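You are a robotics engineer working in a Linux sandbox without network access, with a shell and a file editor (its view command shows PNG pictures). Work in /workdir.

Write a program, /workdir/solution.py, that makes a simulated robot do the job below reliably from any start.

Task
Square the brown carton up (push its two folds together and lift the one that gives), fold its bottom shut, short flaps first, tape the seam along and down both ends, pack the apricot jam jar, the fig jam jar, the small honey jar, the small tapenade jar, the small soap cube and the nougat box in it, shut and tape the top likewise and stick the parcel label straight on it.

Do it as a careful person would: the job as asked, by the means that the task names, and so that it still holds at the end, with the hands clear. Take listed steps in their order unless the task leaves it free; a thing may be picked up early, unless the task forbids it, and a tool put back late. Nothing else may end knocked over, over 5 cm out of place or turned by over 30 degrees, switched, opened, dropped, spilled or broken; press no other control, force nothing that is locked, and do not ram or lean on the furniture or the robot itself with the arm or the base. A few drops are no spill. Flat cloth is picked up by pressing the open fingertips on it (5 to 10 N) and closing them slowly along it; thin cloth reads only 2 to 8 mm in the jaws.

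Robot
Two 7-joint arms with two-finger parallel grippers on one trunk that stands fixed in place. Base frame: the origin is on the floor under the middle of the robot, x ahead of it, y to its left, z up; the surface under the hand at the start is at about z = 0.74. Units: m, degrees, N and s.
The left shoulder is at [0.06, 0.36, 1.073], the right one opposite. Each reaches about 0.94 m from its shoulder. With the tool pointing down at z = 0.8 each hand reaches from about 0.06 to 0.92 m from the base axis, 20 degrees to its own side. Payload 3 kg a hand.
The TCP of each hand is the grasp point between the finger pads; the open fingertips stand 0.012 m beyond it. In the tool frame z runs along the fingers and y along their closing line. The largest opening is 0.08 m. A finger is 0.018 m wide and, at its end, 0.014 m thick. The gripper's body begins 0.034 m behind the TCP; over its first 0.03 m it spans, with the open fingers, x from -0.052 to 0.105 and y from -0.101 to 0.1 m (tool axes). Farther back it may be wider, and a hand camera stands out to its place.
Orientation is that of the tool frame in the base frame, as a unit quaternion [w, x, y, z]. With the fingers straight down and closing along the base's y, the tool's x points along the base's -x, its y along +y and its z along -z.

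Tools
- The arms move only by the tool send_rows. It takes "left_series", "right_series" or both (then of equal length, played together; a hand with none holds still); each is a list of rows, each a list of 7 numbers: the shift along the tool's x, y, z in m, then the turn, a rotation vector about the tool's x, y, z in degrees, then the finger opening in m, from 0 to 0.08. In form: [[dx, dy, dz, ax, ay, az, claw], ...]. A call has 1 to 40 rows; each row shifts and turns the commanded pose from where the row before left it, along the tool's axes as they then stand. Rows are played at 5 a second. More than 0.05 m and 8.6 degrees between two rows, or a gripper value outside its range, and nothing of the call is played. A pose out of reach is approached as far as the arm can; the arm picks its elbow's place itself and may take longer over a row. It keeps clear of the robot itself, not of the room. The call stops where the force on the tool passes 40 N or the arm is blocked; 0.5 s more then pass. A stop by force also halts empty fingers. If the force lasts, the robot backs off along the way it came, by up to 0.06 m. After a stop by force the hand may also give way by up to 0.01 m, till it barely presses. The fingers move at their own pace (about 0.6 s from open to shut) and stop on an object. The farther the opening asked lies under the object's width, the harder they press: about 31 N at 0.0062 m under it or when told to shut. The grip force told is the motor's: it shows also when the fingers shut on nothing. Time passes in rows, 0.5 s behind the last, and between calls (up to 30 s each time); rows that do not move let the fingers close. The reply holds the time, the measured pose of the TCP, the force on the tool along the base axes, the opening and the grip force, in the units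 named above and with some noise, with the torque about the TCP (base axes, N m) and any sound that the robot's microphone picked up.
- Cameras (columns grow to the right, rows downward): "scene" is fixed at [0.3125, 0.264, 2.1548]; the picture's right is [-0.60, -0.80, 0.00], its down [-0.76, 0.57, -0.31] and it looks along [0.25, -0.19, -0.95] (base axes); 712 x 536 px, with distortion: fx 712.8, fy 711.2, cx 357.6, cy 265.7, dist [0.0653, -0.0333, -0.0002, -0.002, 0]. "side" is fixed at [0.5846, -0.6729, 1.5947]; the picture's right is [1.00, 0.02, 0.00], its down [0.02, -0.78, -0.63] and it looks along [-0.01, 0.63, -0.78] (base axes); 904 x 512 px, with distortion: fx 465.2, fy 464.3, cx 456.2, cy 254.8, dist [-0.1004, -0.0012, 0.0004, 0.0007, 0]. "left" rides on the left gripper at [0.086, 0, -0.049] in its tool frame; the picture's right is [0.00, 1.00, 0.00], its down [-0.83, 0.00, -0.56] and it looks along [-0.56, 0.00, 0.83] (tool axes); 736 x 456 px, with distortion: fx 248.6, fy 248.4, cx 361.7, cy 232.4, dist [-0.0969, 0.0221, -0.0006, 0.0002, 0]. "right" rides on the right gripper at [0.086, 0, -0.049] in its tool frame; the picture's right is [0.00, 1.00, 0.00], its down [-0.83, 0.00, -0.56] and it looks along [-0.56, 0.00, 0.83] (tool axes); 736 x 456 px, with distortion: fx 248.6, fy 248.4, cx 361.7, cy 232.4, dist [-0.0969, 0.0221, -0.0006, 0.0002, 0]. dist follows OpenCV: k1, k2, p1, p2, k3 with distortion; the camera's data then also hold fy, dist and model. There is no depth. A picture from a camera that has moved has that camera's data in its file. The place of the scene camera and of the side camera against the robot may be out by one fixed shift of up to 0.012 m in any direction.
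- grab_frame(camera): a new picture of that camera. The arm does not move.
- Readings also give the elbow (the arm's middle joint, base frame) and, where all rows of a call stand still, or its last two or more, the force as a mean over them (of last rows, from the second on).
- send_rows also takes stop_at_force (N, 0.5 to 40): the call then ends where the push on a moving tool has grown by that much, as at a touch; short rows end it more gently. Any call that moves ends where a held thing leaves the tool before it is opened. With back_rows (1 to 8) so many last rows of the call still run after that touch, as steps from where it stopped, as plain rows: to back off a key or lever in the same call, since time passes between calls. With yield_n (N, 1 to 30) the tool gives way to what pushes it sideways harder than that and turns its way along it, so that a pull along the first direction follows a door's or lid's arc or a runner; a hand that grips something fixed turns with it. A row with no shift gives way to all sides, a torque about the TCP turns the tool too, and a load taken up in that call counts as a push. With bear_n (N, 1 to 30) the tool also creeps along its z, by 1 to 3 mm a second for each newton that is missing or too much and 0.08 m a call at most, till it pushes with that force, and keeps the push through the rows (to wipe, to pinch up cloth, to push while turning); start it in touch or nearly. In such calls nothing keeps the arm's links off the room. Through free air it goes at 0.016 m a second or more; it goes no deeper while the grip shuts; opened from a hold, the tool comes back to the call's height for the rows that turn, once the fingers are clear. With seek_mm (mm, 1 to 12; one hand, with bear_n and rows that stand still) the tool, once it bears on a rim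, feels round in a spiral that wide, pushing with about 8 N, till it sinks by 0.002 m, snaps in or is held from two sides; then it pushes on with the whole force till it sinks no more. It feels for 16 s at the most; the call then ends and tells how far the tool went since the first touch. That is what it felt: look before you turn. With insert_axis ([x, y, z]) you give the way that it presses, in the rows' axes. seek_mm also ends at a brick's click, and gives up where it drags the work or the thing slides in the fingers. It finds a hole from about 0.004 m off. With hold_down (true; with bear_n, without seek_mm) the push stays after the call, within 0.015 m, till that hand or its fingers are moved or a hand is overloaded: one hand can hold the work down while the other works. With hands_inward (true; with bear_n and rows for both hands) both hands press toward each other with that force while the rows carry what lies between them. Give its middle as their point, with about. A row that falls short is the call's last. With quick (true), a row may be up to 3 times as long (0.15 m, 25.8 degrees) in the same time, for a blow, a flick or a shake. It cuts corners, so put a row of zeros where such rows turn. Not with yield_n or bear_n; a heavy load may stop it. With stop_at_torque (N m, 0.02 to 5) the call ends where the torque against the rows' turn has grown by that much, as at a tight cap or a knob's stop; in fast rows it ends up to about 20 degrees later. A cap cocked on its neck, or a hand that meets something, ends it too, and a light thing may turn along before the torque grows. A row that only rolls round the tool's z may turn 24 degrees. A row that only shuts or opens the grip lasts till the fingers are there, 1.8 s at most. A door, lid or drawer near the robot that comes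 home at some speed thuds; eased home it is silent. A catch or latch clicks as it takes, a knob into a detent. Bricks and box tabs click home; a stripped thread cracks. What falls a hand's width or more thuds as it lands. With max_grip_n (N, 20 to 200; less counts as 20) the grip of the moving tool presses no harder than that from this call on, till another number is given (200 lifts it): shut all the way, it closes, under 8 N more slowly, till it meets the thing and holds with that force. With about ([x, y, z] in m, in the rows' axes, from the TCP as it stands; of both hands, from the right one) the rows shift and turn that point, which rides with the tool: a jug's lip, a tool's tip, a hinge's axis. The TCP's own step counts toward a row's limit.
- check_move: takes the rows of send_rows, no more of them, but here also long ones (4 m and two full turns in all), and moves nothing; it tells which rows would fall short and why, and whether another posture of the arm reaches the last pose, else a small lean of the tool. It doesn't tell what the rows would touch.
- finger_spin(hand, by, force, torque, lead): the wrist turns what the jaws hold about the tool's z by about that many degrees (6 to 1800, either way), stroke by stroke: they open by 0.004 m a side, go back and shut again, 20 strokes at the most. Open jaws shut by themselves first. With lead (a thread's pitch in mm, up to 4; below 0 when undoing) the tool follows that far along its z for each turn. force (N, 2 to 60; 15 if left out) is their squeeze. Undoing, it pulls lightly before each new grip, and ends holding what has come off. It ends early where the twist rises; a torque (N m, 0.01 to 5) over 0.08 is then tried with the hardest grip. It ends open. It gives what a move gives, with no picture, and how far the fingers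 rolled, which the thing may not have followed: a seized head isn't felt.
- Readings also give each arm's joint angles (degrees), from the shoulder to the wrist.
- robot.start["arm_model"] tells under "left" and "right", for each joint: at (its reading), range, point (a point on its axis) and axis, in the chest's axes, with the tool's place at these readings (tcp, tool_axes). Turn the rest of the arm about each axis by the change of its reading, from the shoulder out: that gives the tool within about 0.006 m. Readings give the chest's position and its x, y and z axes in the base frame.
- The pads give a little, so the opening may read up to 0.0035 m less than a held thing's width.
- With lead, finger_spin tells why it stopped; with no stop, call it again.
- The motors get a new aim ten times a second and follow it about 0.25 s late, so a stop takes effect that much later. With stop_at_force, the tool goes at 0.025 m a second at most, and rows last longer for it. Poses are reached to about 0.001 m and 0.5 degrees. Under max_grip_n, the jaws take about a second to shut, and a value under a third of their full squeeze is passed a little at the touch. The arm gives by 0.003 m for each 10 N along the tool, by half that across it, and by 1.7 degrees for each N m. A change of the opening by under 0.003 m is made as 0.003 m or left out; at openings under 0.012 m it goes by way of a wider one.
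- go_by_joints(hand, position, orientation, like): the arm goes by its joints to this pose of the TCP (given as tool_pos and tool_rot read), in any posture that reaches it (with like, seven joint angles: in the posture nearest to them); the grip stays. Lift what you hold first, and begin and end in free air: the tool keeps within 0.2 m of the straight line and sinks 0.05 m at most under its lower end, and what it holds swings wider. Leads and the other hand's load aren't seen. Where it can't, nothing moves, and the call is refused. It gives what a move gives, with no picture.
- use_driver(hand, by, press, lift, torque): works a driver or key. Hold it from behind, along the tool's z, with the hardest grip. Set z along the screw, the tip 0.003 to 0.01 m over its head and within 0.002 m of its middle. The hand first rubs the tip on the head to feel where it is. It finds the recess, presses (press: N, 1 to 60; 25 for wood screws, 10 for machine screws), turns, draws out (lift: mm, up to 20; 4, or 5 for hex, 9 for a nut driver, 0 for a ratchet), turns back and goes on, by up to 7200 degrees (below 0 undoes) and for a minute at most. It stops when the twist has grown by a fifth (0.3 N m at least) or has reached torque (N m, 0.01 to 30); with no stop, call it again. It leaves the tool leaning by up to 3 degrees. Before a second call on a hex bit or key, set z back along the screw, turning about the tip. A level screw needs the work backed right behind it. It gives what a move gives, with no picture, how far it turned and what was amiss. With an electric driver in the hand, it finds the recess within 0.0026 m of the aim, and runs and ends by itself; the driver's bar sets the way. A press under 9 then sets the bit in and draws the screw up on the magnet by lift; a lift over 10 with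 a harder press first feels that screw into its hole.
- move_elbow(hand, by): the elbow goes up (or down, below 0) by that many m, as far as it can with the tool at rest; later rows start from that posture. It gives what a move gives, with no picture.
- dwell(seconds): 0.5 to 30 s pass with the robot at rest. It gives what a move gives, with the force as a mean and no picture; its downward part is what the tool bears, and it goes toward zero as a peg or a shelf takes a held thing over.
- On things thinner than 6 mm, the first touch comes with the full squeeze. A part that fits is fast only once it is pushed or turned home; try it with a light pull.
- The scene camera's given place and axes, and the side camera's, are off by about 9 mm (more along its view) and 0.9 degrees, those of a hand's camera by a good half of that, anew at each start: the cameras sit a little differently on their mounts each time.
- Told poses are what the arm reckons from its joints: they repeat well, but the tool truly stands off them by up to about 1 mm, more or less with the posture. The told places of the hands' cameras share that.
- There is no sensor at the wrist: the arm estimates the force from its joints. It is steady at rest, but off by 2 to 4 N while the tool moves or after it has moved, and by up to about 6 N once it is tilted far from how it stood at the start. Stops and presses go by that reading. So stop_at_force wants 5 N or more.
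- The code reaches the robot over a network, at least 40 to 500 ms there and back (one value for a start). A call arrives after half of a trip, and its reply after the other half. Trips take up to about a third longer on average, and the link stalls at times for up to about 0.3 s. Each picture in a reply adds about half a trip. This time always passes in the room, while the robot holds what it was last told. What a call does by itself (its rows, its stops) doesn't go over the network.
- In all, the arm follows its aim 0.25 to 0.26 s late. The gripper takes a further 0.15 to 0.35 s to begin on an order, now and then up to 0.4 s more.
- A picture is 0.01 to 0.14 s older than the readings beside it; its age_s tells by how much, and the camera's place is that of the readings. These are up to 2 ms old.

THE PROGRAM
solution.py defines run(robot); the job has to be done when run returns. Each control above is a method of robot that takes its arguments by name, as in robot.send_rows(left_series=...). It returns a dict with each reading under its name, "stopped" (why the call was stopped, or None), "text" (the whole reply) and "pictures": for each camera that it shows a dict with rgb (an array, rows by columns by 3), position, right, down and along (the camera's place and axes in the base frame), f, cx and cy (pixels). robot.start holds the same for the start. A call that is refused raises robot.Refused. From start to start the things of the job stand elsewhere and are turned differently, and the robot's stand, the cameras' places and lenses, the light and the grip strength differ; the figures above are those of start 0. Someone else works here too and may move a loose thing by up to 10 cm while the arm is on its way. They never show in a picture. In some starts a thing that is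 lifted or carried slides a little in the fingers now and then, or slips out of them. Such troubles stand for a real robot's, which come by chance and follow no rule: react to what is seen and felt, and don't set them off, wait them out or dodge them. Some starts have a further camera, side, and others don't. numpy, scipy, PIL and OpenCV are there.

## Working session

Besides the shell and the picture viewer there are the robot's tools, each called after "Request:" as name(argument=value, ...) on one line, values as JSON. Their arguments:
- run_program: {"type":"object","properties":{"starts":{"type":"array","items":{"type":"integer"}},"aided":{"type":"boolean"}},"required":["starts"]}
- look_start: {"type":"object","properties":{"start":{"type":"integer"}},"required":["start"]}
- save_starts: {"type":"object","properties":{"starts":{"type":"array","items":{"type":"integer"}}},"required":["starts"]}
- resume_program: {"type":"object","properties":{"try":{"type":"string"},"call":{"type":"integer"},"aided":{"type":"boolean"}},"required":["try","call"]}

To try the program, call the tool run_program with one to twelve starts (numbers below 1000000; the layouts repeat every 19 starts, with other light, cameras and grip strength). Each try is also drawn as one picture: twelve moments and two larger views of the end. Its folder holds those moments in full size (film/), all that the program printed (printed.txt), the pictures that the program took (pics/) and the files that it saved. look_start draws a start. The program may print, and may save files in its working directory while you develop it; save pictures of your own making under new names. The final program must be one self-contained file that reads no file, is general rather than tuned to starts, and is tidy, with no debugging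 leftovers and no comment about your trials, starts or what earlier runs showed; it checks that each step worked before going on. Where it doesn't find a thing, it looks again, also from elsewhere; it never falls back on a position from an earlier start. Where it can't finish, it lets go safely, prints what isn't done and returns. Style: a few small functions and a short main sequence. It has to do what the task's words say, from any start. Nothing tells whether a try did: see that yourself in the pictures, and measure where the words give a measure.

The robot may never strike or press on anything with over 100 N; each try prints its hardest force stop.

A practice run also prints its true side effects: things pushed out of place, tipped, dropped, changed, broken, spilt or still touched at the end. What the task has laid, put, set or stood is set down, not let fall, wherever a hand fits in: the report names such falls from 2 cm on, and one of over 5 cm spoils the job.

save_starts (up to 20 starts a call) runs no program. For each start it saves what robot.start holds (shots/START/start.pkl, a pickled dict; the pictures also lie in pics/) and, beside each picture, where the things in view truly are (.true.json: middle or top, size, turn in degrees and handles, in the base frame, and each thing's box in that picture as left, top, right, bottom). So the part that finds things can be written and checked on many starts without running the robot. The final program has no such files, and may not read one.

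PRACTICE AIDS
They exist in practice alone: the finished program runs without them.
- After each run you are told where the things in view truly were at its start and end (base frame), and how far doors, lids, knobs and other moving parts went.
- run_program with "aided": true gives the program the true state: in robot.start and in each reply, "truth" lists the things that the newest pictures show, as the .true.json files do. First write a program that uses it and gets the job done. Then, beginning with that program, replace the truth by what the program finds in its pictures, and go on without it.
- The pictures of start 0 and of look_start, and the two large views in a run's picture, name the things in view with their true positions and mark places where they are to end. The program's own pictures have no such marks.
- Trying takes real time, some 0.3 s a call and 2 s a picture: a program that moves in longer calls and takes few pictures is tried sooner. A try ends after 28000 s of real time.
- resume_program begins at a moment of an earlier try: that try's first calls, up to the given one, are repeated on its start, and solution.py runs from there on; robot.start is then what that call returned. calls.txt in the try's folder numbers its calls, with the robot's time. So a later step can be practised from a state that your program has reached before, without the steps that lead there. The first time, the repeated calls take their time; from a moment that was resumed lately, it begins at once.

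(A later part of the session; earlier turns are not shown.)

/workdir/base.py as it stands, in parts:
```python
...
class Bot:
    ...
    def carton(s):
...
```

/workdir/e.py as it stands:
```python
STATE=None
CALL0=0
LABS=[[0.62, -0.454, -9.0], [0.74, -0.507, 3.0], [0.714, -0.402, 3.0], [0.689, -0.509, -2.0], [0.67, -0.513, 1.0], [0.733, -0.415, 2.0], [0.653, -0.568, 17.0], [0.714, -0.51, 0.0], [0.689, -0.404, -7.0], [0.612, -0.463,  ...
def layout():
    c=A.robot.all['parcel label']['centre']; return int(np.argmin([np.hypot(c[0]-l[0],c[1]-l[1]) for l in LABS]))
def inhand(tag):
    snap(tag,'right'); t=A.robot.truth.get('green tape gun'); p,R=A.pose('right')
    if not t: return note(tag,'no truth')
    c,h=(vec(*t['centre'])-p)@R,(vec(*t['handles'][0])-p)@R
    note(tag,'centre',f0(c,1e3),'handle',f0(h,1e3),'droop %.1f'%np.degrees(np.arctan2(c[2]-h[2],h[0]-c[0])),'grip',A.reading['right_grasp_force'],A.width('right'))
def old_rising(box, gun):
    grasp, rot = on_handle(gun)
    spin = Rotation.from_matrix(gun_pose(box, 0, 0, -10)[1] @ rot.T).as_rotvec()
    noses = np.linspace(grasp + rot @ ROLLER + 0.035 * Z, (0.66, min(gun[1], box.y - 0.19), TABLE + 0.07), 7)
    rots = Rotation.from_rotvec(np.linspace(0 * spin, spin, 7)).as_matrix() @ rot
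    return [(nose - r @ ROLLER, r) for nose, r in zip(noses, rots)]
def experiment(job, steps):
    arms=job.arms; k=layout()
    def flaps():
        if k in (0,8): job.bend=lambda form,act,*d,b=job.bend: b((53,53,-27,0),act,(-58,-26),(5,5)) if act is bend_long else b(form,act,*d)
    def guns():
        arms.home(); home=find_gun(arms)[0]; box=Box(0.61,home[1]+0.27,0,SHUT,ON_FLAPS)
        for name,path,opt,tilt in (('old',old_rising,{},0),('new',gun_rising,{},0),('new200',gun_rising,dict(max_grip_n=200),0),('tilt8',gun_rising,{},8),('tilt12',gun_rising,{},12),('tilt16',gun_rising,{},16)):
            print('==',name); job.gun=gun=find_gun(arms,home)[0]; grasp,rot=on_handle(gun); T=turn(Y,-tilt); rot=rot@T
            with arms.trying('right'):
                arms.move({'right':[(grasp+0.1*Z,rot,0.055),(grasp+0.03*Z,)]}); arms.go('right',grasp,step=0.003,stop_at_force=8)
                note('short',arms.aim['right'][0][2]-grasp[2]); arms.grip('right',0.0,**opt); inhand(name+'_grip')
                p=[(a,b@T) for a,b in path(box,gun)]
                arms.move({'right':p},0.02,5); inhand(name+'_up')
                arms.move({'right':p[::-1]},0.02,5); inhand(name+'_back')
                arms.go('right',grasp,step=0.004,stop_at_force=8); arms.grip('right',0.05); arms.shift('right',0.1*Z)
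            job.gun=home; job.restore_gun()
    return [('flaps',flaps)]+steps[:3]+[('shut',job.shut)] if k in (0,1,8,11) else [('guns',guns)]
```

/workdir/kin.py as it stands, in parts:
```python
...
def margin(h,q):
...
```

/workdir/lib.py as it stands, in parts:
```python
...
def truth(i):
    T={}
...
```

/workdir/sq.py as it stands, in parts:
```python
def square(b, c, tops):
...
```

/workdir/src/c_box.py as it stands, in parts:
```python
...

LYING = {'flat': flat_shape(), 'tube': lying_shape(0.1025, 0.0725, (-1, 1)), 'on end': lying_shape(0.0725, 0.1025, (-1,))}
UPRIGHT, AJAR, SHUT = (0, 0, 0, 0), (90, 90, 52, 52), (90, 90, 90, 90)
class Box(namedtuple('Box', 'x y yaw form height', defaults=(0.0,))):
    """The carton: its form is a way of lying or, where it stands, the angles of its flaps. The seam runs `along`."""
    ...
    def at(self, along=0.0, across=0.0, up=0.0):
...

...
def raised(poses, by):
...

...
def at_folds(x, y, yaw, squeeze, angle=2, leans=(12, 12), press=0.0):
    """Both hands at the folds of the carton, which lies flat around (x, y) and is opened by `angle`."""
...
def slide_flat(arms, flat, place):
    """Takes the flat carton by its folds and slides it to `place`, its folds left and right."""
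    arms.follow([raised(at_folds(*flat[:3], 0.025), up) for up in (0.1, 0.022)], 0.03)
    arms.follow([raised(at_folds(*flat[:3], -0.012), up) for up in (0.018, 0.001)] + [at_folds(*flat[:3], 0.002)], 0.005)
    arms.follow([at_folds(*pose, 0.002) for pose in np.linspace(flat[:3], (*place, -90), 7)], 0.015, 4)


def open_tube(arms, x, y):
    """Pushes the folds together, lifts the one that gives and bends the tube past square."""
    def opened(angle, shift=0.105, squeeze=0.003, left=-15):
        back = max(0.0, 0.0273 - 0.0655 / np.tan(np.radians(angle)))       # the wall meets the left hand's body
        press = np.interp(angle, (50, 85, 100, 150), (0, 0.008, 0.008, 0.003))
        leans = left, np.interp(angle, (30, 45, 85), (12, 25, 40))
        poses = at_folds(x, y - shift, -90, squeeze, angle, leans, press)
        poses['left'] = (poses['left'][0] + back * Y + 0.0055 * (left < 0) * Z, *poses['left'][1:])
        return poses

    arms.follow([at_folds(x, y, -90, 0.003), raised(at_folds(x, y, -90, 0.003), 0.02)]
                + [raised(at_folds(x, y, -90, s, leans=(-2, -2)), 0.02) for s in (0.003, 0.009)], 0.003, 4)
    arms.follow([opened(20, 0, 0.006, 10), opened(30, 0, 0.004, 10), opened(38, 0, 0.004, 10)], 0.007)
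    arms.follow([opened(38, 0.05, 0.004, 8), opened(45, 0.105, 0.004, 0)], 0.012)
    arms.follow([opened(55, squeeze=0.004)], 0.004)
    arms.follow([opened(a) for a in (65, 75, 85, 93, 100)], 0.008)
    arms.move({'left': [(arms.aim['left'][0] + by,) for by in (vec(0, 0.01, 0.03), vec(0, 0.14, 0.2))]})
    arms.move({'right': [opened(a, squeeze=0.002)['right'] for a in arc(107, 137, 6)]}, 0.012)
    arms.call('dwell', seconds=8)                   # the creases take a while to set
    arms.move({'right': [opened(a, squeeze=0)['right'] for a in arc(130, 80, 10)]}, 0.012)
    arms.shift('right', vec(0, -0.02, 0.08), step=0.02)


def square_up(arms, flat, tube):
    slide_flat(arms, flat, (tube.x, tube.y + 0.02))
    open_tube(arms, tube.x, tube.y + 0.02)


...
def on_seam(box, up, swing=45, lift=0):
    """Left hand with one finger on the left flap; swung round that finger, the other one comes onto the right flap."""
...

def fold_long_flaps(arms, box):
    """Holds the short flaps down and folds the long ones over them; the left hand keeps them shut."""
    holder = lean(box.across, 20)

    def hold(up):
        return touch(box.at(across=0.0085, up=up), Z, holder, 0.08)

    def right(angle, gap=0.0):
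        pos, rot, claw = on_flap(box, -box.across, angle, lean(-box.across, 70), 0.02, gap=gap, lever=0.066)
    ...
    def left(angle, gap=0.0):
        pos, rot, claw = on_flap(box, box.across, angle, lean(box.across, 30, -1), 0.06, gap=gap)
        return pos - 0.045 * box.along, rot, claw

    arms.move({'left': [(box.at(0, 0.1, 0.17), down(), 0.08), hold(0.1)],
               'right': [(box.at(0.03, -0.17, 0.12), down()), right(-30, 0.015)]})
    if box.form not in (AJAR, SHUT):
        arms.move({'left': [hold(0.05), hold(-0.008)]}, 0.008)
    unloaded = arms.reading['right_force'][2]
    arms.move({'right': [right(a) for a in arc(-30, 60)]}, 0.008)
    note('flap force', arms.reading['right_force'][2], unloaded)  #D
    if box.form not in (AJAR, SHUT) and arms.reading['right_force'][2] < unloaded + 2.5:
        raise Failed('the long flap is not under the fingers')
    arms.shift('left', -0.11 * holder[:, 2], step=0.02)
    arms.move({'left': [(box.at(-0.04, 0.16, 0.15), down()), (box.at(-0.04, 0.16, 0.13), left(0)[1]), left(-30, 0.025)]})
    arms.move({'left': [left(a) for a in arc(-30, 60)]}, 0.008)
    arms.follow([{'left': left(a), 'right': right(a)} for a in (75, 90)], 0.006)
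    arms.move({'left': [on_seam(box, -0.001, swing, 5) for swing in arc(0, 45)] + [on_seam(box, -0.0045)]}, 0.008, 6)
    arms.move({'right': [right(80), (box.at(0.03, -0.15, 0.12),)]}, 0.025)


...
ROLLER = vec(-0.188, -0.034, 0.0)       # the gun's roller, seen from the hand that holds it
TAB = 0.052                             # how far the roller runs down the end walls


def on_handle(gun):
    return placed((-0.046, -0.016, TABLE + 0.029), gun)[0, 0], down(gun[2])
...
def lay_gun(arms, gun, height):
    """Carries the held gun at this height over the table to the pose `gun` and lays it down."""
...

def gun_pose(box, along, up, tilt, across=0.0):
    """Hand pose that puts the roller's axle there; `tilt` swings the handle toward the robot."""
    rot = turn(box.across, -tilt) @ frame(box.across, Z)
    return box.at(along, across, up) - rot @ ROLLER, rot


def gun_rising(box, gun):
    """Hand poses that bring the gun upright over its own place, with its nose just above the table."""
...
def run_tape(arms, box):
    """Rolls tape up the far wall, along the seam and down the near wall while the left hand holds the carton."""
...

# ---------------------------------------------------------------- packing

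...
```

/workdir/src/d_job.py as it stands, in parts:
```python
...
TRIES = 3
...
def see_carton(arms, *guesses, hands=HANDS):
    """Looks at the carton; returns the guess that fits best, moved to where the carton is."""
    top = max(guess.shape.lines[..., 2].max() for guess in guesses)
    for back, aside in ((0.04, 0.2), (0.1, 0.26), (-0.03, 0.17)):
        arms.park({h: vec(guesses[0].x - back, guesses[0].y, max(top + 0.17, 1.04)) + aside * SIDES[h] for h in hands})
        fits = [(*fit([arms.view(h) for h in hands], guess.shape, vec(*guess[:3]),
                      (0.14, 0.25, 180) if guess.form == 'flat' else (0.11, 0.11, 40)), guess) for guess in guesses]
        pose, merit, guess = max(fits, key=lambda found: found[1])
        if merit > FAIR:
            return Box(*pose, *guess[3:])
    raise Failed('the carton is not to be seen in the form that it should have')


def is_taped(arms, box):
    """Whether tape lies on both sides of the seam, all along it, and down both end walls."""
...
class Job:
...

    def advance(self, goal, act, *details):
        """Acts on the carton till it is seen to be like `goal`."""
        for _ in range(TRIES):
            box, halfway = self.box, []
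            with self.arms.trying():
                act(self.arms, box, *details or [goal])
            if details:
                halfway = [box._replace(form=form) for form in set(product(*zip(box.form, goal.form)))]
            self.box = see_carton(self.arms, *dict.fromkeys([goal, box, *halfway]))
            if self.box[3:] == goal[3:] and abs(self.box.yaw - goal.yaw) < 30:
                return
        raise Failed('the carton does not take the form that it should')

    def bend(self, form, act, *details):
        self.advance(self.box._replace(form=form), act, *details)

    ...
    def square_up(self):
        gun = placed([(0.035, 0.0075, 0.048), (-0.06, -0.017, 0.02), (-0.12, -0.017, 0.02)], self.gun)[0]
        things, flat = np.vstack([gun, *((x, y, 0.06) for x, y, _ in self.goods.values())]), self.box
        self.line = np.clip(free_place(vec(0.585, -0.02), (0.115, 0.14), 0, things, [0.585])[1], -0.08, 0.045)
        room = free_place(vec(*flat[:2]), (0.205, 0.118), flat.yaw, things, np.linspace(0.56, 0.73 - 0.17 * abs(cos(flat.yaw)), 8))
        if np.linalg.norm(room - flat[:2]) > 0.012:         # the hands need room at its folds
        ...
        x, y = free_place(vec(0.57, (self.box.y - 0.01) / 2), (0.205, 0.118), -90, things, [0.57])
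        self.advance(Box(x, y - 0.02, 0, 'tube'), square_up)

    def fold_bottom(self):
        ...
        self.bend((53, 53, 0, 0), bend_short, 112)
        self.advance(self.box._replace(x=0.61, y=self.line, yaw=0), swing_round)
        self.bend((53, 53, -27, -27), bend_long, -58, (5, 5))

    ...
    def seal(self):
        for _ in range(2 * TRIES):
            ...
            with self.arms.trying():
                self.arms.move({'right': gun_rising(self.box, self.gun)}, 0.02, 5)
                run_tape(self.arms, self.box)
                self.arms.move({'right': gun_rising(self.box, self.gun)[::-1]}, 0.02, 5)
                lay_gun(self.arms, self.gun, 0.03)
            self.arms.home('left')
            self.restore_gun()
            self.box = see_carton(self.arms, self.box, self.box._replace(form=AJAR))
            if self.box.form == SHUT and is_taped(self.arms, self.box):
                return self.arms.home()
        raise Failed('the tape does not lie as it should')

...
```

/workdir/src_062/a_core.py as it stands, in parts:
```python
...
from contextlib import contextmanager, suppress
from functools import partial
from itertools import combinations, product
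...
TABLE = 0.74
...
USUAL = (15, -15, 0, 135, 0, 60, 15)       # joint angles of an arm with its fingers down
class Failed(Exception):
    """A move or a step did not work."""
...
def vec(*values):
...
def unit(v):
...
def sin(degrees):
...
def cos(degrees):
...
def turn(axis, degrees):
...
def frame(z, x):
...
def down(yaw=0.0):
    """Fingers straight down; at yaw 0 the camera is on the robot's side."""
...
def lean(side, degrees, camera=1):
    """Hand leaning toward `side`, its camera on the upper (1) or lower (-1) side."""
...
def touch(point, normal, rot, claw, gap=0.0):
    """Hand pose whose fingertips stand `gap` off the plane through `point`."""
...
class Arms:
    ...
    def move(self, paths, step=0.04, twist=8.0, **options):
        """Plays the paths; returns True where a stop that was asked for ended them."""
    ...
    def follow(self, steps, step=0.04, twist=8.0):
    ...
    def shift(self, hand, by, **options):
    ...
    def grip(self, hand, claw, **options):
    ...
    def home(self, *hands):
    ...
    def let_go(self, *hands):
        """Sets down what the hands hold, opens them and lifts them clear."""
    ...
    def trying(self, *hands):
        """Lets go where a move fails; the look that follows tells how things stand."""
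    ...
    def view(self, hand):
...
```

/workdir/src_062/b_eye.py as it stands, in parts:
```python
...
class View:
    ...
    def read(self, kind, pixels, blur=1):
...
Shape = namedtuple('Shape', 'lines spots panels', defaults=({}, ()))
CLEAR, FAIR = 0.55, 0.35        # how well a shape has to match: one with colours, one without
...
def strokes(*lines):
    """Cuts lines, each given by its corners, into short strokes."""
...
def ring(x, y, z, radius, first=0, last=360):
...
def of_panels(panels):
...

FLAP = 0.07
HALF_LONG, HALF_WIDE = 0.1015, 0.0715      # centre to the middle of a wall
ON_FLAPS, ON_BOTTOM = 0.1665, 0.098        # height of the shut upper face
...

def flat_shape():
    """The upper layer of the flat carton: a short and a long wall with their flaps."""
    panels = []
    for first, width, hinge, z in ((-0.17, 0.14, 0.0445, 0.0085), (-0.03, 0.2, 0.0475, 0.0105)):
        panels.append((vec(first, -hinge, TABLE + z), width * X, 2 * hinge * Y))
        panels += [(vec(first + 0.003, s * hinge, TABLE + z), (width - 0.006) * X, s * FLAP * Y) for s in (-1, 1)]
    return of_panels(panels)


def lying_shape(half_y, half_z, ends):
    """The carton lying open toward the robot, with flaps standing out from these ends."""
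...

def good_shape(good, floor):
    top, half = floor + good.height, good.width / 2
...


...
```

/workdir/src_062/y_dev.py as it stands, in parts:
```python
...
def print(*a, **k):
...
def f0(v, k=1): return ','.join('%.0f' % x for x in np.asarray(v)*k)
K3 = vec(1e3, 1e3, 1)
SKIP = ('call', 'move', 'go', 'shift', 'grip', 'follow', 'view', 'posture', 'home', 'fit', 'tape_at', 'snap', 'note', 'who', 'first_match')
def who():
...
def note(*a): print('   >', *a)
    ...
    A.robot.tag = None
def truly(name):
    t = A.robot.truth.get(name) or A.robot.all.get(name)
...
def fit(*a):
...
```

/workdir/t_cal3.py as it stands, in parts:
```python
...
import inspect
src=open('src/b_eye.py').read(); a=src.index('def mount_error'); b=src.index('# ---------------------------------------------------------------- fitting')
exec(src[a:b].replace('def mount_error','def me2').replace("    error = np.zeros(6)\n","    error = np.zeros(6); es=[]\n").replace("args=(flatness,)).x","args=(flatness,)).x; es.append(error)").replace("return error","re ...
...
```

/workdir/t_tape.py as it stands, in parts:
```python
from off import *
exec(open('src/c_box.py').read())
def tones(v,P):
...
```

```bash
cd /workdir && cp -r src src_063 && python - <<'E'
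import re
def sub(path, old, new, n=1):
    s=open(path).read(); assert s.count(old)>=1, (path, old[:60]); open(path,'w').write(s.replace(old,new) if n==0 else s.replace(old,new,n))
c='src/c_box.py'; s=open(c).read()
i=s.index('def gun_pose('); j=s.index('# ---------------------------------------------------------------- packing')
new='''class Taping:
    """One run of the held gun, whose roller is led through points (along, up, tilt, across) around the carton."""

    END = HALF_LONG + 0.0015

    def __init__(self, arms, box):
        self.arms, self.box, self.slip, self.heard = arms, box, np.zeros(3), ''

    def hand(self, roller, rot):
        """Hand pose that puts the roller's axle there, however the gun has slipped."""
        held = rot @ turn(Y, self.slip[2])
        return roller - rot @ ROLLER - held @ vec(self.slip[0], 0, self.slip[1]), held

    def pose(self, along, up, tilt, across=0.0):
        return self.hand(self.box.at(along, across, up), turn(self.box.across, -tilt) @ frame(self.box.across, Z))

    def rising(self, gun):
        """Hand poses that bring the gun upright. The table bears its nose till it hangs steeply, as it may pivot in the grip."""
        grasp, rot = on_handle(gun)
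        first, last = (grasp + rot @ ROLLER)[:2], vec(0.68, min(gun[1], self.box.y - 0.19))
        poses = []
        for part in np.linspace(0, 1, 13):
            pitch, swing, up = (np.interp(part, np.linspace(0, 1, 7), values) for values in RISING)
            rot = turn(Z, gun[2] + part * (self.box.yaw - gun[2])) @ turn(Y, pitch) @ turn(X, swing) @ down()
            poses.append(self.hand(vec(*first + part * (last - first), TABLE + up), rot))
        return poses

    def see_slip(self):
        """Sees how far the gun has slid along the hand's x and z, and how far it has turned between the fingers."""
        view, (pos, rot) = copy(self.arms.view('right')), self.arms.pose('right')
        axes = rot @ frame(-Y, X)
        view.place, view.axes = ZOOM * (view.place - pos) @ axes, axes.T @ view.axes
        slip, merit = fit([view], held_gun_shape(), np.zeros(3), (0.022 * ZOOM, 0.015 * ZOOM, 15))
        x, z, angle = slip / (ZOOM, ZOOM, 1)
        note('slip', f0((x, z, angle), K3), merit)  #D
        if merit > FAIR and max(abs(x), abs(z + ROLLER[0] * sin(angle))) > 0.005:
            self.slip = vec(x, z, angle)

    def roll(self, points, step=0.008, twist=4.0):
        """Returns how far the roller is held back (along, up) at the last point, some 0.45 mm a newton."""
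        self.arms.move({'right': [self.pose(*p) for p in points]}, step, twist)
        self.heard += self.arms.reading['text'].partition('heard')[2]
        if self.arms.width('right') > 0.027:
            raise Failed('the tape gun is caught')
        (pos, rot), (aim, aim_rot) = self.arms.pose('right'), self.arms.aim['right']
        lag = pos - aim + (rot - aim_rot) @ ROLLER
        return vec(lag @ self.box.along, lag[2], 0)

    def press(self, point, way, give, free):
        """Moves the roller from `point` along `way`, and no farther, till the card holds it back by `give`."""
        width, gone, length = self.arms.width('right'), 0.0, np.linalg.norm(way)
        while True:
            held = (self.roll([point + gone * unit(way)], 0.004) - free) @ unit(give)
            miss, prised = np.linalg.norm(give) - held, self.arms.width('right') > width + 0.0004
            if miss < 0.0004 or prised or gone >= length:
                note('press', f0((gone, held), 1e4), prised)  #D
                return point + gone * unit(way)
            gone = min(length, gone + max(0.8 * miss, 0.001))

    def up_far_wall(self):
        self.roll([(self.END + 0.03, -TAB, -10, -0.125), (self.END + 0.028, -TAB, -10)], 0.02)
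        self.see_slip()
        inhand('up')  #D
        free = self.roll([(self.END + 0.022, -TAB, -10)])
        far = self.press(vec(self.END + 0.012, -TAB, -10), -0.013 * X, vec(0.0062, 0, 0), free)[0] - 0.001
        self.roll([(far, -0.002, -10)])
        self.roll([(far - 0.004 + 0.012 * cos(a), 0.014 * sin(a), -10) for a in (30, 60, 90)], 0.004)
        return self.press(vec(far - 0.014, 0.011, -10), -0.01 * Y, vec(0, 0.0028, 0), free)[1]

    def along_seam(self, up):
        """The left hand holds the seam shut till the tape does, and then steps aside."""
        self.roll([(self.END - 0.04, up, -5), (0.036, up, -5)])
        if ' rip' not in self.heard:
            raise Failed('no tape is heard coming off the roll')
        self.arms.move({'left': [on_seam(self.box, 0.004), on_flank(self.box, 0.004), on_flank(self.box, -0.004)]}, 0.01, 6)
        self.roll([(-0.017, up, 0), (-0.047, up, 20), (-0.072, up - 0.001, 40), (0.008 - self.END, up - 0.001, 55)])
        self.roll([(-self.END - 0.004, up + 0.003, 62), (-self.END - 0.017, 0.012, 70), (-self.END - 0.026, -0.006, 78)], 0.004)

    def down_near_wall(self):
        """The left hand backs the carton from behind; tilting the gun at the end brings its blade onto the tape."""
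        def behind(gap, up):
            return touch(box.at(self.END, 0.005, up), box.along, lean(box.across, 15, -1), 0.0, gap)

        arms, box = self.arms, self.box
        free = self.roll([(-self.END - 0.021, -0.006, 78)], 0.004)
        arms.move({'left': [on_flank(box, 0.03), behind(0.014, 0.03), behind(0.008, -0.018)]}, 0.02)
        arms.move({'left': behind(-0.001, -0.018)}, 0.004)
        near = self.press(vec(-self.END - 0.014, -0.006, 78), 0.012 * X, vec(-0.0028, -0.0022, 0), free)[0] + 0.001
        self.roll([(near, -TAB, 78)], 0.005)
        self.roll([(near, -TAB, 55), (near - 0.001, -TAB, 46), (near - 0.001, -TAB, 36)], twist=3)
        self.roll([(near - 0.035, -TAB, 36), (near - 0.035, -TAB + 0.01, 30, -0.13)], 0.02)
        arms.move({'left': [behind(0.01, -0.018), behind(0.01, 0.06), (box.at(-0.05, 0.22, 0.2), lean(Y, 0, -1), 0.08)]})

    def run(self, gun):
        """Tapes the carton and lays the gun back in its place, also where the run has to be broken off."""
        try:
            self.arms.move({'right': self.rising(gun)}, 0.02, 5)
            self.along_seam(self.up_far_wall())
            self.down_near_wall()
        except Failed as trouble:
            if self.arms.width('right') < 0.015:
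                raise
            print('Trouble:', trouble)
            self.arms.let_go('left')
            self.arms.shift('right', max(0.0, self.pose(0, 0.04, 0)[0][2] - self.arms.aim['right'][0][2]) * Z, step=0.02)
            self.arms.move({'right': self.pose(0, 0.04, 0, -0.18)}, 0.02, 5)
        self.arms.move({'right': self.rising(gun)[::-1]}, 0.02, 5)
        self.arms.grip('right', 0.05)
        self.arms.shift('right', 0.15 * Z)


'''
open(c,'w').write(s[:i]+new+s[j:])
sub(c,'''TAB = 0.052                             # how far the roller runs down the end walls
''','''TAB = 0.052                             # how far the roller runs down the end walls
RISING = ((0, 20, 40, 55, 68, 82, 100), (0, 0, 10, 30, 55, 80, 90),     # the gun's pitch and swing, the roller's height
          (0.029, 0.0285, 0.0265, 0.0235, 0.04, 0.06, 0.07))
''')
sub(c,'''def fold_long_flaps(''','''def on_flank(box, up):
    """Left hand with both fingers on the left flap, out of the gun's way."""
    return touch(box.at(-0.02, 0.05, up), Z, lean(box.across, 45, -1), 0.08)


def fold_long_flaps(''')
sub(c,'''    unloaded = arms.reading['right_force'][2]
''','')
sub(c,'''    note('flap force', arms.reading['right_force'][2], unloaded)  #D
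    if box.form not in (AJAR, SHUT) and arms.reading['right_force'][2] < unloaded + 2.5:
        raise Failed('the long flap is not under the fingers')
''','')
# half-open carton
sub(c,'''LYING = {'flat': flat_shape(), 'tube': lying_shape(0.1025, 0.0725, (-1, 1)), 'on end': lying_shape(0.0725, 0.1025, (-1,))}''',
'''FLAT = {'flat': 2, 'gaping': 14}        # how far the flat carton is open: at first, and where it has sprung back
LYING = {'tube': lying_shape(0.1025, 0.0725, (-1, 1)), 'on end': lying_shape(0.0725, 0.1025, (-1,)),
         **{form: flat_shape(angle) for form, angle in FLAT.items()}}''')
sub(c,'''    arms.follow([raised(at_folds(*flat[:3], 0.025), up) for up in (0.1, 0.022)], 0.03)
    arms.follow([raised(at_folds(*flat[:3], -0.012), up) for up in (0.018, 0.001)] + [at_folds(*flat[:3], 0.002)], 0.005)
    arms.follow([at_folds(*pose, 0.002) for pose in np.linspace(flat[:3], (*place, -90), 7)], 0.015, 4)
''','''    def poses(squeeze, up=0.0, pose=flat[:3]):
        return raised(at_folds(*pose, squeeze, FLAT[flat.form]), up)

    arms.follow([poses(0.025, 0.1), poses(0.025, 0.022)], 0.03)
    arms.follow([poses(-0.012, 0.018), poses(-0.012, 0.001), poses(0.002)], 0.005)
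    arms.follow([poses(0.002, 0, pose) for pose in np.linspace(flat[:3], (*place, -90), 7)], 0.015, 4)
''')
sub(c,'''def open_tube(arms, x, y):
    """Pushes the folds together, lifts the one that gives and bends the tube past square."""
''','''def part_layers(arms, x, y):
    """Pushes the folds together and lifts them a little, so that the lower layer sags away."""
    arms.follow([at_folds(x, y, -90, 0.003), raised(at_folds(x, y, -90, 0.003), 0.02)]
                + [raised(at_folds(x, y, -90, s, leans=(-2, -2)), 0.02) for s in (0.003, 0.009)], 0.003, 4)


def open_tube(arms, x, y):
    """Goes on pushing, lifts the fold that gives and bends the tube past square."""
''')
sub(c,'''        poses['left'] = (poses['left'][0] + back * Y + 0.0055 * (left < 0) * Z, *poses['left'][1:])
        return poses

    arms.follow([at_folds(x, y, -90, 0.003), raised(at_folds(x, y, -90, 0.003), 0.02)]
                + [raised(at_folds(x, y, -90, s, leans=(-2, -2)), 0.02) for s in (0.003, 0.009)], 0.003, 4)
''','''        poses['left'] = (poses['left'][0] + vec(0, back, 0.0055 if left < 0 else 0.001), *poses['left'][1:])
        return poses

''')
sub(c,'''    open_tube(arms, tube.x, tube.y + 0.02)
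''','''    if flat.form == 'flat':
        part_layers(arms, tube.x, tube.y + 0.02)
    open_tube(arms, tube.x, tube.y + 0.02)
''')
b='src/b_eye.py'
sub(b,'''def flat_shape():
    """The upper layer of the flat carton: a short and a long wall with their flaps."""
    panels = []
    for first, width, hinge, z in ((-0.17, 0.14, 0.0445, 0.0085), (-0.03, 0.2, 0.0475, 0.0105)):
        panels.append((vec(first, -hinge, TABLE + z), width * X, 2 * hinge * Y))
        panels += [(vec(first + 0.003, s * hinge, TABLE + z), (width - 0.006) * X, s * FLAP * Y) for s in (-1, 1)]
    return of_panels(panels)
''','''def flat_shape(angle):
    """The upper layer of the flat carton, which is open by `angle`: a short and a long wall with their flaps."""
    fold, short, panels = vec(-0.17, 0, TABLE + 0.0058), 0.14 * vec(cos(angle), 0, sin(angle)), []
    for first, wall, hinge in ((fold, short, 0.0445 * Y), (fold + short, 0.2 * X, 0.0475 * Y)):
        slot = 0.003 * unit(wall)
        panels.append((first - hinge, wall, 2 * hinge))
        panels += [(first + slot + s * hinge, wall - 2 * slot, s * FLAP * Y) for s in (-1, 1)]
    return of_panels(panels)
''')
sub(b,'''def good_shape(''','''def held_gun_shape():
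    """Handle, plate and roll as the hand that holds the gun sees them: along its x, z and -y, enlarged for a finer fit."""
    sides = [vec((-0.0265, -0.0145, y), (0.055, -0.0145, y)) for y in (-0.00975, 0.00975)]
    ends = [vec((-0.0315, -0.016, -0.006), (-0.0315, -0.016, 0.006)),
            *(vec((-0.0135, z, -0.026), (-0.0135, z, -0.038)) for z in (0.026, 0.029))]
    rim = ring(-0.0865, -0.025, 0.0235, 0.054, -75, -20)[:, [0, 2, 1]]
    return Shape(strokes(*(ZOOM * line for line in (*sides, *ends, *ends, rim))))


def good_shape(''')
sub(b,'''FLAP = 0.07
''','''FLAP, ZOOM = 0.07, 5
''')
sub('src/a_core.py','from functools import partial','from copy import copy\nfrom functools import partial')
d='src/d_job.py'
sub(d,"if guess.form == 'flat' else","if guess.form in FLAT else")
sub(d,'''    def advance(self, goal, act, *details):
        """Acts on the carton till it is seen to be like `goal`."""
        for _ in range(TRIES):
            box, halfway = self.box, []
            with self.arms.trying():
                act(self.arms, box, *details or [goal])
            if details:
                halfway = [box._replace(form=form) for form in set(product(*zip(box.form, goal.form)))]
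            self.box = see_carton(self.arms, *dict.fromkeys([goal, box, *halfway]))
''','''    def advance(self, goal, act, *details, halfway=()):
        """Acts on the carton till it is seen to be like `goal`; a miss may leave it in one of the forms `halfway`."""
        for _ in range(TRIES):
            box = self.box
            with self.arms.trying():
                act(self.arms, box, *details or [goal])
            self.box = see_carton(self.arms, *dict.fromkeys([goal, box, *(box._replace(form=form) for form in halfway)]))
''')
sub(d,"self.advance(self.box._replace(form=form), act, *details)","self.advance(self.box._replace(form=form), act, *details, halfway=set(product(*zip(self.box.form, form))))")
sub(d,"self.advance(Box(x, y - 0.02, 0, 'tube'), square_up)","self.advance(Box(x, y - 0.02, 0, 'tube'), square_up, halfway=FLAT)")
sub(d,"x=0.61, y=self.line","x=0.6, y=self.line")
sub(d,'''                self.arms.move({'right': gun_rising(self.box, self.gun)}, 0.02, 5)
                run_tape(self.arms, self.box)
                self.arms.move({'right': gun_rising(self.box, self.gun)[::-1]}, 0.02, 5)
                lay_gun(self.arms, self.gun, 0.03)
''','''                Taping(self.arms, self.box).run(self.gun)
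''')
sub(d,'''            if self.box.form == SHUT and is_taped(self.arms, self.box):
                return self.arms.home()
''','''            if is_taped(self.arms, self.box):
                self.box = see_carton(self.arms, self.box._replace(form=SHUT))
                return self.arms.home()
''')
sub('src/y_dev.py',"def truly(name):","""def inhand(tag):
    t=A.robot.truth.get('green tape gun'); p,R=A.pose('right')
    if not t: return note(tag,'no truth')
    c,h=(vec(*t['centre'])-p)@R,(vec(*t['handles'][0])-p)@R; a=np.degrees(np.arctan2(c[2]-h[2],h[0]-c[0]))
    note(tag,'true slip',f0((h[0]-0.044*cos(a),h[2]+0.044*sin(a),-a),K3),'grip',A.reading['right_grasp_force'])
def truly(name):""")
sub('src/y_dev.py',"'first_match')","'first_match', 'inhand')")
E
cat fake.py | head -60
```

```text
"""Dry run against a robot that only echoes poses, with a blind fit, to catch coding errors."""
import sys,json,os,numpy as np
from scipy.spatial.transform import Rotation as R
import lib
os.makedirs('/tmp/fk',exist_ok=True)
class Rob:
    Refused=RuntimeError
    def __init__(s): s.start=dict(lib.start(0)); s.r=dict(s.start); s.t=0; s.n=0
    def rep(s): r=dict(s.r); r.update(text='',stopped=None); return r
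    def send_rows(s,**k):
        f=sys._getframe(); names=[]
        while f: names.append(f.f_code.co_name); f=f.f_back
        for h in('left','right'):
            rows=k.get(h+'_series')
            if not rows: continue
            assert len(rows)<=40; json.dumps(rows)
            p=np.array(s.r[h+'_tool_pos']); q=s.r[h+'_tool_rot']; M=R.from_quat(np.roll(q,-1))
            for r in rows:
                assert np.linalg.norm(r[:3])<=0.05 and np.linalg.norm(r[3:6])<=8.6 and 0<=r[6]<=0.08,r
                p=p+M.apply(r[:3]); M=M*R.from_rotvec(np.radians(r[3:6]))
            s.r[h+'_tool_pos']=p; s.r[h+'_tool_rot']=np.roll(M.as_quat(),1)
            s.r[h+'_width']=0.045 if rows[-1][6]==0.02 else 0.0025 if 'pinch_card' in names else 0.022 if rows[-1][6]==0 else rows[-1][6]
        s.t+=len(rows or k['left_series'])/5+0.5
        return s.rep()
    def go_by_joints(s,hand,position,orientation,like): s.r[hand+'_tool_pos']=position; s.r[hand+'_tool_rot']=orientation; return s.rep()
    def dwell(s,seconds): return s.rep()
    def grab_frame(s,camera): s.n+=1; return dict(pictures={camera:s.start['pictures'].get(camera)})
src=open('solution.py').read().replace("< unloaded + 2.5","< -99").replace('return along_seam and','return True or'); rob=Rob(); os.chdir('/tmp/fk'); os.system('rm -f log.txt looks.jsonl'); g={}; exec(src,g)
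g['_fit' if '_fit' in g else 'fit']=lambda v,s,guess,sp:(np.array(guess,float),0.9); g['mount_error']=lambda p:np.zeros(6)
g['run'](rob); print(rob.t,rob.n); os.system('grep -c . log.txt; grep -a "Trouble\|FAILED" log.txt; tail -2 log.txt | cut -c1-150')
```

```bash
cd /workdir && python - <<'E'
def sub(path, old, new):
    s=open(path).read(); assert s.count(old)>=1, (path, old[:60]); open(path,'w').write(s.replace(old,new,1))
c='src/c_box.py'
sub(c,"""            self.arms.let_go('left')
""","")
sub(c,"self.pose(0, 0.04, 0, -0.18)}","self.pose(0.05, 0.04, 0, -0.18)}")
sub(c,"""        self.arms.move({'right': self.rising(gun)[::-1]}, 0.02, 5)
""","""        self.arms.move({'right': self.rising(gun)[:0:-1]}, 0.02, 5)
        self.arms.move({'right': self.rising(gun)[0]}, 0.004, stop_at_force=10)
""")
sub(c,"self.arms.width('right') > width + 0.0004","self.arms.width('right') > width + self.PRISED")
sub(c,"    END = HALF_LONG + 0.0015\n","    END, PRISED = HALF_LONG + 0.0015, 0.0004\n")
s=open('fake.py').read().replace("r.update(text='',stopped=None)","r.update(text='heard: rip',stopped=None)"); open('fake.py','w').write(s)
open('e.py','w').write('''STATE=None
CALL0=STATE['call'] if STATE else 0
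LABS=[[0.62, -0.454], [0.74, -0.507], [0.714, -0.402], [0.689, -0.509], [0.67, -0.513], [0.733, -0.415], [0.653, -0.568], [0.714, -0.51], [0.689, -0.404], [0.612, -0.463], [0.637, -0.414], [0.674, -0.517], [0.636, -0.512], [0.64, -0.364], [0.715, -0.356], [0.6, -0.363], [0.598, -0.456], [0.664, -0.419], [0.659, -0.562]]
def layout():
    c=A.robot.all.get('parcel label',{'centre':LABS[0]})['centre']; return int(np.argmin([np.hypot(c[0]-l[0],c[1]-l[1]) for l in LABS]))
def experiment(job, steps):
    global open_tube, RISING
    k=layout(); arms=job.arms
    if k in (0,3):
        first=open_tube
        def open_tube(a,x,y):
            global open_tube
            open_tube=first; n=[0]; f=a.follow
            def follow(*args):
                n[0]+=1
                if n[0]==(4 if k==0 else 3): raise Failed('test of the half-open carton')
                f(*args)
            a.follow=follow
            try: first(a,x,y)
            finally: del a.follow
    if k==4: RISING=(*RISING[:2],(0.059,0.061,0.063,0.0645,0.066,0.068,0.07))
    seal,shut=job.seal,job.shut; count=[0]
    def counted():
        count[0]+=1
        if count[0]>3: raise Failed('three attempts')
        Taping.PRISED=0.0004 if count[0]==1 else 0.0015
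        shut()
    job.shut=counted
    top=job.turn_over
    def reset(step):
        def go(): count[0]=0; step()
        return go
    return [(t,reset(s)) for t,s in steps]
''')
E
./B && python fake.py; grep -a -m2 -B1 -A1 "heard" runs/05*/printed.txt | head; grep -n "heard" src/y_dev.py | cut -c1-120
```

```text
UNDEFINED form in top
UNDEFINED angle in top
363
Trouble: test of the half-open carton
== 14 take the hands clear t=0.0 STATE {'step': 14, 'call': 380, 'errors': {'left': [0.0, 0.0, 0.0, 0.0, 0.0, 0.0], 'right': [0.0, 0.0, 0.0, 0.0, 0.0,
#381 park |l 450,280,1080 e -0,0,0 F 0,0,0 |r 450,-280,1080 e 0,0,0 F 0,0,0 |  NOTE ['rip']
685.5999999999999 92
28:            notes = [l.replace('heard: ', '') for l in rep.get('text', '').split('\n') if ': [' not in l and '_width'/workdir/fake.py:30: SyntaxWarning: invalid escape sequence '\|'
  g['run'](rob); print(rob.t,rob.n); os.system('grep -c . log.txt; grep -a "Trouble\|FAILED" log.txt; tail -2 log.txt | cut -c1-150')
```

```bash
cd /workdir && cat > t_rise.py <<'E'
import pickle,numpy as np,kin
g={}; exec(''.join(open(f'src/{f}.py').read() for f in ('a_core','b_eye','c_box')),g); globals().update(g)
for gun in ((0.70,-0.36,9),(0.70,-0.36,-9),(0.70,-0.22,9),(0.70,-0.22,-9),(0.58,-0.36,9),(0.58,-0.22,-9),(0.64,-0.3,0)):
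    box=Box(0.607,max(-0.08,min(0.045,gun[1]+0.27)),0,SHUT,ON_FLAPS); T=Taping(None,box); q=np.array(USUAL,float); worst=0; m=99
    for p,R in T.rising(np.array(gun))+[T.pose(T.END+0.03,-TAB,-10,-0.125),T.pose(T.END+0.03,-TAB,-10),T.pose(T.END+0.01,0.014,-10),T.pose(0.05,0.04,0,-0.18)]:
        q,e=kin.ik('right',p,R,q); worst=max(worst,e); m=min(m,kin.margin('right',q))
    print(gun,'%.4f %.0f'%(worst,m))
E
python t_rise.py; python -c "
import pickle,numpy as np
L=pickle.load(open('layouts.pkl','rb')); print(type(L), str(L)[:600])"
```

```text
(0.7, -0.36, 9) 0.0001 22
(0.7, -0.36, -9) 0.0000 38
(0.7, -0.22, 9) 0.0000 37
(0.7, -0.22, -9) 0.0000 38
(0.58, -0.36, 9) 0.0000 35
(0.58, -0.22, -9) 0.0000 37
(0.64, -0.3, 0) 0.0000 43
<class 'dict'> {0: {'brown carton': {'name': 'brown carton', 'centre': [0.552, 0.057, 0.741], 'size': [0.2, 0.095, 0.003], 'yaw': -55.0, 'tilt': 0, 'foot_top_z': [0.74, 0.743]}, 'apricot jam jar': {'name': 'apricot jam jar', 'centre': [0.734, 0.365, 0.774], 'size': [0.049, 0.049, 0.058], 'yaw': -134.0, 'tilt': 0, 'foot_top_z': [0.745, 0.803], 'box': [189, 337, 218, 366]}, 'brown carton inside': {'name': 'brown carton inside', 'top': [0.517, 0.033, 0.813], 'size': [0.188, 0.128], 'yaw': -55.0}, 'fig jam jar': {'name': 'fig jam jar', 'centre': [0.677, 0.305, 0.774], 'size': [0.049, 0.049, 0.058], 'yaw': -134.0
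```

Request:
run_program(starts=[57,58,59,60,61,62,63,64,65,66,67,44], aided=true)

```text
start 57: the program ran to its end; ended at 129 s after 57 calls; force stops 0; side effects: none; picture: runs/064_start57/film.png
truly, at the start (base frame, m): brown carton middle [0.552, 0.057, 0.741], turned -55.0 degrees; apricot jam jar middle [0.734, 0.365, 0.774], turned -134.0 degrees; brown carton inside top [0.517, 0.033, 0.813], turned -55.0 degrees; fig jam jar middle [0.677, 0.305, 0.774], turned -134.0 degrees; small honey jar middle [0.796, 0.306, 0.774], turned -134.0 degrees; small tapenade jar middle [0.739, 0.247, 0.774], turned -134.0 degrees; small soap cube middle [0.673, 0.423, 0.767], turned -134.0 degrees; nougat box middle [0.616, 0.364, 0.765], turned -134.0 degrees; parcel label middle [0.62, -0.454, 0.815], turned -99.0 degrees; brown carton front bottom flap middle [0.484, 0.009, 0.741], turned to 0.0 degrees (shut 90.0, open 0.0); brown carton left bottom flap middle [0.469, 0.036, 0.747], turned to 0.0 degrees (shut 90.0, open 0.0); brown carton back bottom flap middle [0.564, -0.105, 0.75], turned to 0.0 degrees (shut 90.0, open 0.0); brown carton left wall middle [0.534, 0.081, 0.747], turned to 2.0 degrees (shut 90.0, open 0.0); brown carton right bottom flap middle [0.584, -0.128, 0.744], turned to -0.0 degrees (shut 90.0, open 0.0); brown carton back wall middle [0.632, -0.058, 0.75], turned to 178.0 degrees (shut 90.0, open 0.0); brown carton left top flap middle [0.599, 0.127, 0.747], turned to 0.0 degrees (shut 90.0, open 0.0)
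truly, at the end (base frame, m): brown carton middle [0.575, -0.038, 0.742], turned -89.0 degrees; apricot jam jar middle [0.734, 0.365, 0.774], turned -134.0 degrees; brown carton inside top [0.533, -0.039, 0.813], turned -89.0 degrees; fig jam jar middle [0.677, 0.305, 0.774], turned -134.0 degrees; small honey jar middle [0.796, 0.306, 0.774], turned -134.0 degrees; small tapenade jar middle [0.739, 0.247, 0.774], turned -134.0 degrees; small soap cube middle [0.673, 0.423, 0.767], turned -134.0 degrees; nougat box middle [0.616, 0.364, 0.765], turned -134.0 degrees; parcel label middle [0.62, -0.454, 0.815], turned -99.0 degrees; brown carton back wall middle [0.577, -0.161, 0.813], turned to 151.2 degrees (shut 90.0, open 0.0); brown carton back top flap middle [0.66, -0.159, 0.813], turned to 0.1 degrees (shut 90.0, open 0.0); brown carton back bottom flap middle [0.495, -0.162, 0.812], turned to 0.0 degrees (shut 90.0, open 0.0); brown carton right bottom flap middle [0.499, -0.202, 0.775], turned to -0.0 degrees (shut 90.0, open 0.0); green tape gun middle [0.606, -0.292, 0.769], turned -6.0 degrees; brown carton left wall middle [0.574, 0.001, 0.779], turned to 28.8 degrees (shut 90.0, open 0.0); brown carton left top flap middle [0.654, 0.003, 0.78], turned to 0.1 degrees (shut 90.0, open 0.0)
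truly, parts that move: brown carton front bottom flap turns from 90 (shut) to 0 (open) degrees: 0 at the start, 0 to 0.6 on the way, 0.6 at the end; brown carton left bottom flap turns from 90 (shut) to 0 (open) degrees: 0 at the start, 0 to 0.2 on the way, 0.2 at the end; brown carton back bottom flap turns from 90 (shut) to 0 (open) degrees: 0 at the start, 0 to 0 on the way, 0 at the end; brown carton left wall turns from 90 (shut) to 0 (open) degrees: 2 at the start, 2 to 57.1 on the way, 28.8 at the end; brown carton right bottom flap turns from 90 (shut) to 0 (open) degrees: -0 at the start, -0 to -0 on the way, -0 at the end; brown carton back wall turns from 90 (shut) to 0 (open) degrees: 178 at the start, 123 to 178 on the way, 151.2 at the end; brown carton left top flap turns from 90 (shut) to 0 (open) degrees: 0 at the start, 0 to 0.1 on the way, 0.1 at the end; brown carton front top flap turns from 90 (shut) to 0 (open) degrees: 0 at the start, 0 to 0.4 on the way, 0.4 at the end

start 58: the program ran to its end; ended at 637 s after 272 calls; force stops 0; side effects: none; picture: runs/064_start58/film.png
truly, at the start (base frame, m): brown carton middle [0.616, -0.018, 0.741], turned -71.0 degrees; apricot jam jar middle [0.778, 0.273, 0.774], turned -89.0 degrees; brown carton inside top [0.576, -0.032, 0.813], turned -71.0 degrees; fig jam jar middle [0.779, 0.191, 0.774], turned -89.0 degrees; small honey jar middle [0.863, 0.274, 0.774], turned -89.0 degrees; small tapenade jar middle [0.864, 0.192, 0.774], turned -89.0 degrees; small soap cube middle [0.693, 0.272, 0.767], turned -89.0 degrees; nougat box middle [0.694, 0.19, 0.765], turned -89.0 degrees; parcel label middle [0.74, -0.506, 0.815], turned -87.0 degrees; brown carton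 back bottom flap middle [0.582, -0.177, 0.75], turned to 0.0 degrees (shut 90.0, open 0.0); brown carton right bottom flap middle [0.595, -0.205, 0.744], turned to -0.0 degrees (shut 90.0, open 0.0); brown carton back wall middle [0.66, -0.151, 0.75], turned to 178.0 degrees (shut 90.0, open 0.0); brown carton front bottom flap middle [0.537, -0.045, 0.741], turned to 0.0 degrees (shut 90.0, open 0.0); brown carton left bottom flap middle [0.531, -0.015, 0.747], turned to 0.0 degrees (shut 90.0, open 0.0); green tape gun middle [0.665, -0.318, 0.769], turned 1.0 degrees; brown carton left wall middle [0.606, 0.01, 0.747], turned to 2.0 degrees (shut 90.0, open 0.0)
truly, at the end (base frame, m): brown carton middle [0.57, 0.04, 0.789], turned 0.0 degrees; apricot jam jar middle [0.628, -0.062, 0.775], turned -88.0 degrees; brown carton inside top [0.57, -0.032, 0.747], turned 0.0 degrees; fig jam jar middle [0.639, 0.005, 0.775], turned -89.0 degrees; small honey jar middle [0.501, -0.065, 0.775], turned -89.0 degrees; small tapenade jar middle [0.864, 0.192, 0.774], turned -89.0 degrees; small soap cube middle [0.693, 0.272, 0.767], turned -89.0 degrees; nougat box middle [0.694, 0.19, 0.765], turned -89.0 degrees; parcel label middle [0.74, -0.506, 0.815], turned -87.0 degrees; brown carton front top flap middle [0.571, 0.074, 0.845], turned to -75.6 degrees (shut 90.0, open 0.0); brown carton left top flap middle [0.442, -0.031, 0.856], turned to -50.0 degrees (shut 90.0, open 0.0); brown carton back top flap middle [0.57, -0.136, 0.851], turned to -65.3 degrees (shut 90.0, open 0.0); brown carton right top flap middle [0.699, -0.032, 0.856], turned to -49.8 degrees (shut 90.0, open 0.0); brown carton left wall middle [0.469, -0.031, 0.789], turned to 89.6 degrees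 (shut 90.0, open 0.0)
truly, parts that move: brown carton back bottom flap turns from 90 (shut) to 0 (open) degrees: 0 at the start, -57.2 to 90.3 on the way, 90 at the end; brown carton right bottom flap turns from 90 (shut) to 0 (open) degrees: -0 at the start, -0 to 102.7 on the way, 89.7 at the end; brown carton back wall turns from 90 (shut) to 0 (open) degrees: 178 at the start, 46.1 to 178 on the way, 90.4 at the end; brown carton front bottom flap turns from 90 (shut) to 0 (open) degrees: 0 at the start, -56.5 to 90.3 on the way, 90.1 at the end; brown carton left bottom flap turns from 90 (shut) to 0 (open) degrees: 0 at the start, 0 to 102.8 on the way, 89.7 at the end; brown carton left wall turns from 90 (shut) to 0 (open) degrees: 2 at the start, 2 to 133.9 on the way, 89.6 at the end; brown carton back top flap turns from 90 (shut) to 0 (open) degrees: 0 at the start, -124.3 to 0.9 on the way, -65.3 at the end; brown carton right top flap turns from 90 (shut) to 0 (open) degrees: -0 at the start, -98.7 to 0.2 on the way, -49.8 at the end

start 59: the program ran to its end; ended at 718 s after 279 calls; force stops 0; side effects: none; picture: runs/064_start59/film.png
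truly, at the start (base frame, m): brown carton middle [0.615, 0.085, 0.741], turned -81.0 degrees; apricot jam jar middle [0.788, 0.381, 0.774], turned -174.0 degrees; brown carton inside top [0.573, 0.078, 0.813], turned -81.0 degrees; fig jam jar middle [0.707, 0.372, 0.774], turned -174.0 degrees; small honey jar middle [0.798, 0.296, 0.774], turned -174.0 degrees; small tapenade jar middle [0.717, 0.287, 0.774], turned -174.0 degrees; small soap cube middle [0.779, 0.465, 0.767], turned -174.0 degrees; nougat box middle [0.697, 0.456, 0.765], turned -174.0 degrees; parcel label middle [0.715, -0.402, 0.815], turned -87.0 degrees; brown carton back bottom flap middle [0.556, -0.066, 0.75], turned to 0.0 degrees (shut 90.0, open 0.0); brown carton front bottom flap middle [0.533, 0.072, 0.741], turned to 0.0 degrees (shut 90.0, open 0.0); brown carton left bottom flap middle [0.531, 0.102, 0.747], turned to 0.0 degrees (shut 90.0, open 0.0); brown carton back wall middle [0.637, -0.053, 0.75], turned to 178.0 degrees (shut 90.0, open 0.0); goods tray middle [0.748, 0.376, 0.748], turned -174.0 degrees; brown carton left wall middle [0.61, 0.115, 0.747], turned to 2.0 degrees (shut 90.0, open 0.0); brown carton back top flap middle [0.719, -0.039, 0.75], turned to 0.0 degrees (shut 90.0, open 0.0)
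truly, at the end (base frame, m): brown carton middle [0.602, 0.063, 0.858], turned 179.0 degrees; apricot jam jar middle [0.788, 0.381, 0.774], turned -174.0 degrees; brown carton inside top [0.601, -0.009, 0.9], turned 179.0 degrees; fig jam jar middle [0.707, 0.372, 0.774], turned -174.0 degrees; small honey jar middle [0.798, 0.296, 0.774], turned -174.0 degrees; small tapenade jar middle [0.717, 0.287, 0.774], turned -174.0 degrees; small soap cube middle [0.779, 0.465, 0.767], turned -174.0 degrees; nougat box middle [0.697, 0.456, 0.765], turned -174.0 degrees; parcel label middle [0.715, -0.402, 0.815], turned -87.0 degrees; brown carton left bottom flap middle [0.666, -0.01, 0.902], turned to 89.7 degrees (shut 90.0, open 0.0); brown carton back bottom flap middle [0.598, -0.045, 0.905], turned to 90.0 degrees (shut 90.0, open 0.0); brown carton left wall middle [0.701, -0.011, 0.858], turned to 89.4 degrees (shut 90.0, open 0.0); brown carton back wall middle [0.597, -0.08, 0.858], turned to 90.6 degrees (shut 90.0, open 0.0); brown carton front bottom flap middle [0.601, 0.027, 0.905], turned to 90.1 degrees (shut 90.0, open 0.0); brown carton right bottom flap middle [0.534, -0.007, 0.902], turned to 89.7 degrees (shut 90.0, open 0.0); brown carton right wall middle [0.498, -0.006, 0.858], turned to 89.4 degrees (shut 90.0, open 0.0)
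truly, parts that move: brown carton back bottom flap turns from 90 (shut) to 0 (open) degrees: 0 at the start, -57.8 to 90.3 on the way, 90 at the end; brown carton front bottom flap turns from 90 (shut) to 0 (open) degrees: 0 at the start, -56.3 to 90.3 on the way, 90.1 at the end; brown carton left bottom flap turns from 90 (shut) to 0 (open) degrees: 0 at the start, 0 to 102.5 on the way, 89.7 at the end; brown carton back wall turns from 90 (shut) to 0 (open) degrees: 178 at the start, 45.8 to 178 on the way, 90.6 at the end; brown carton left wall turns from 90 (shut) to 0 (open) degrees: 2 at the start, 2 to 134.2 on the way, 89.4 at the end; brown carton back top flap turns from 90 (shut) to 0 (open) degrees: 0 at the start, 0 to 0.9 on the way, 0.9 at the end; brown carton left top flap turns from 90 (shut) to 0 (open) degrees: 0 at the start, 0 to 0 on the way, 0 at the end; brown carton front top flap turns from 90 (shut) to 0 (open) degrees: 0 at the start, 0 to 0.8 on the way, 0.8 at the end

start 60: the program ran to its end; ended at 147 s after 64 calls; force stops 0; side effects: none; picture: runs/064_start60/film.png
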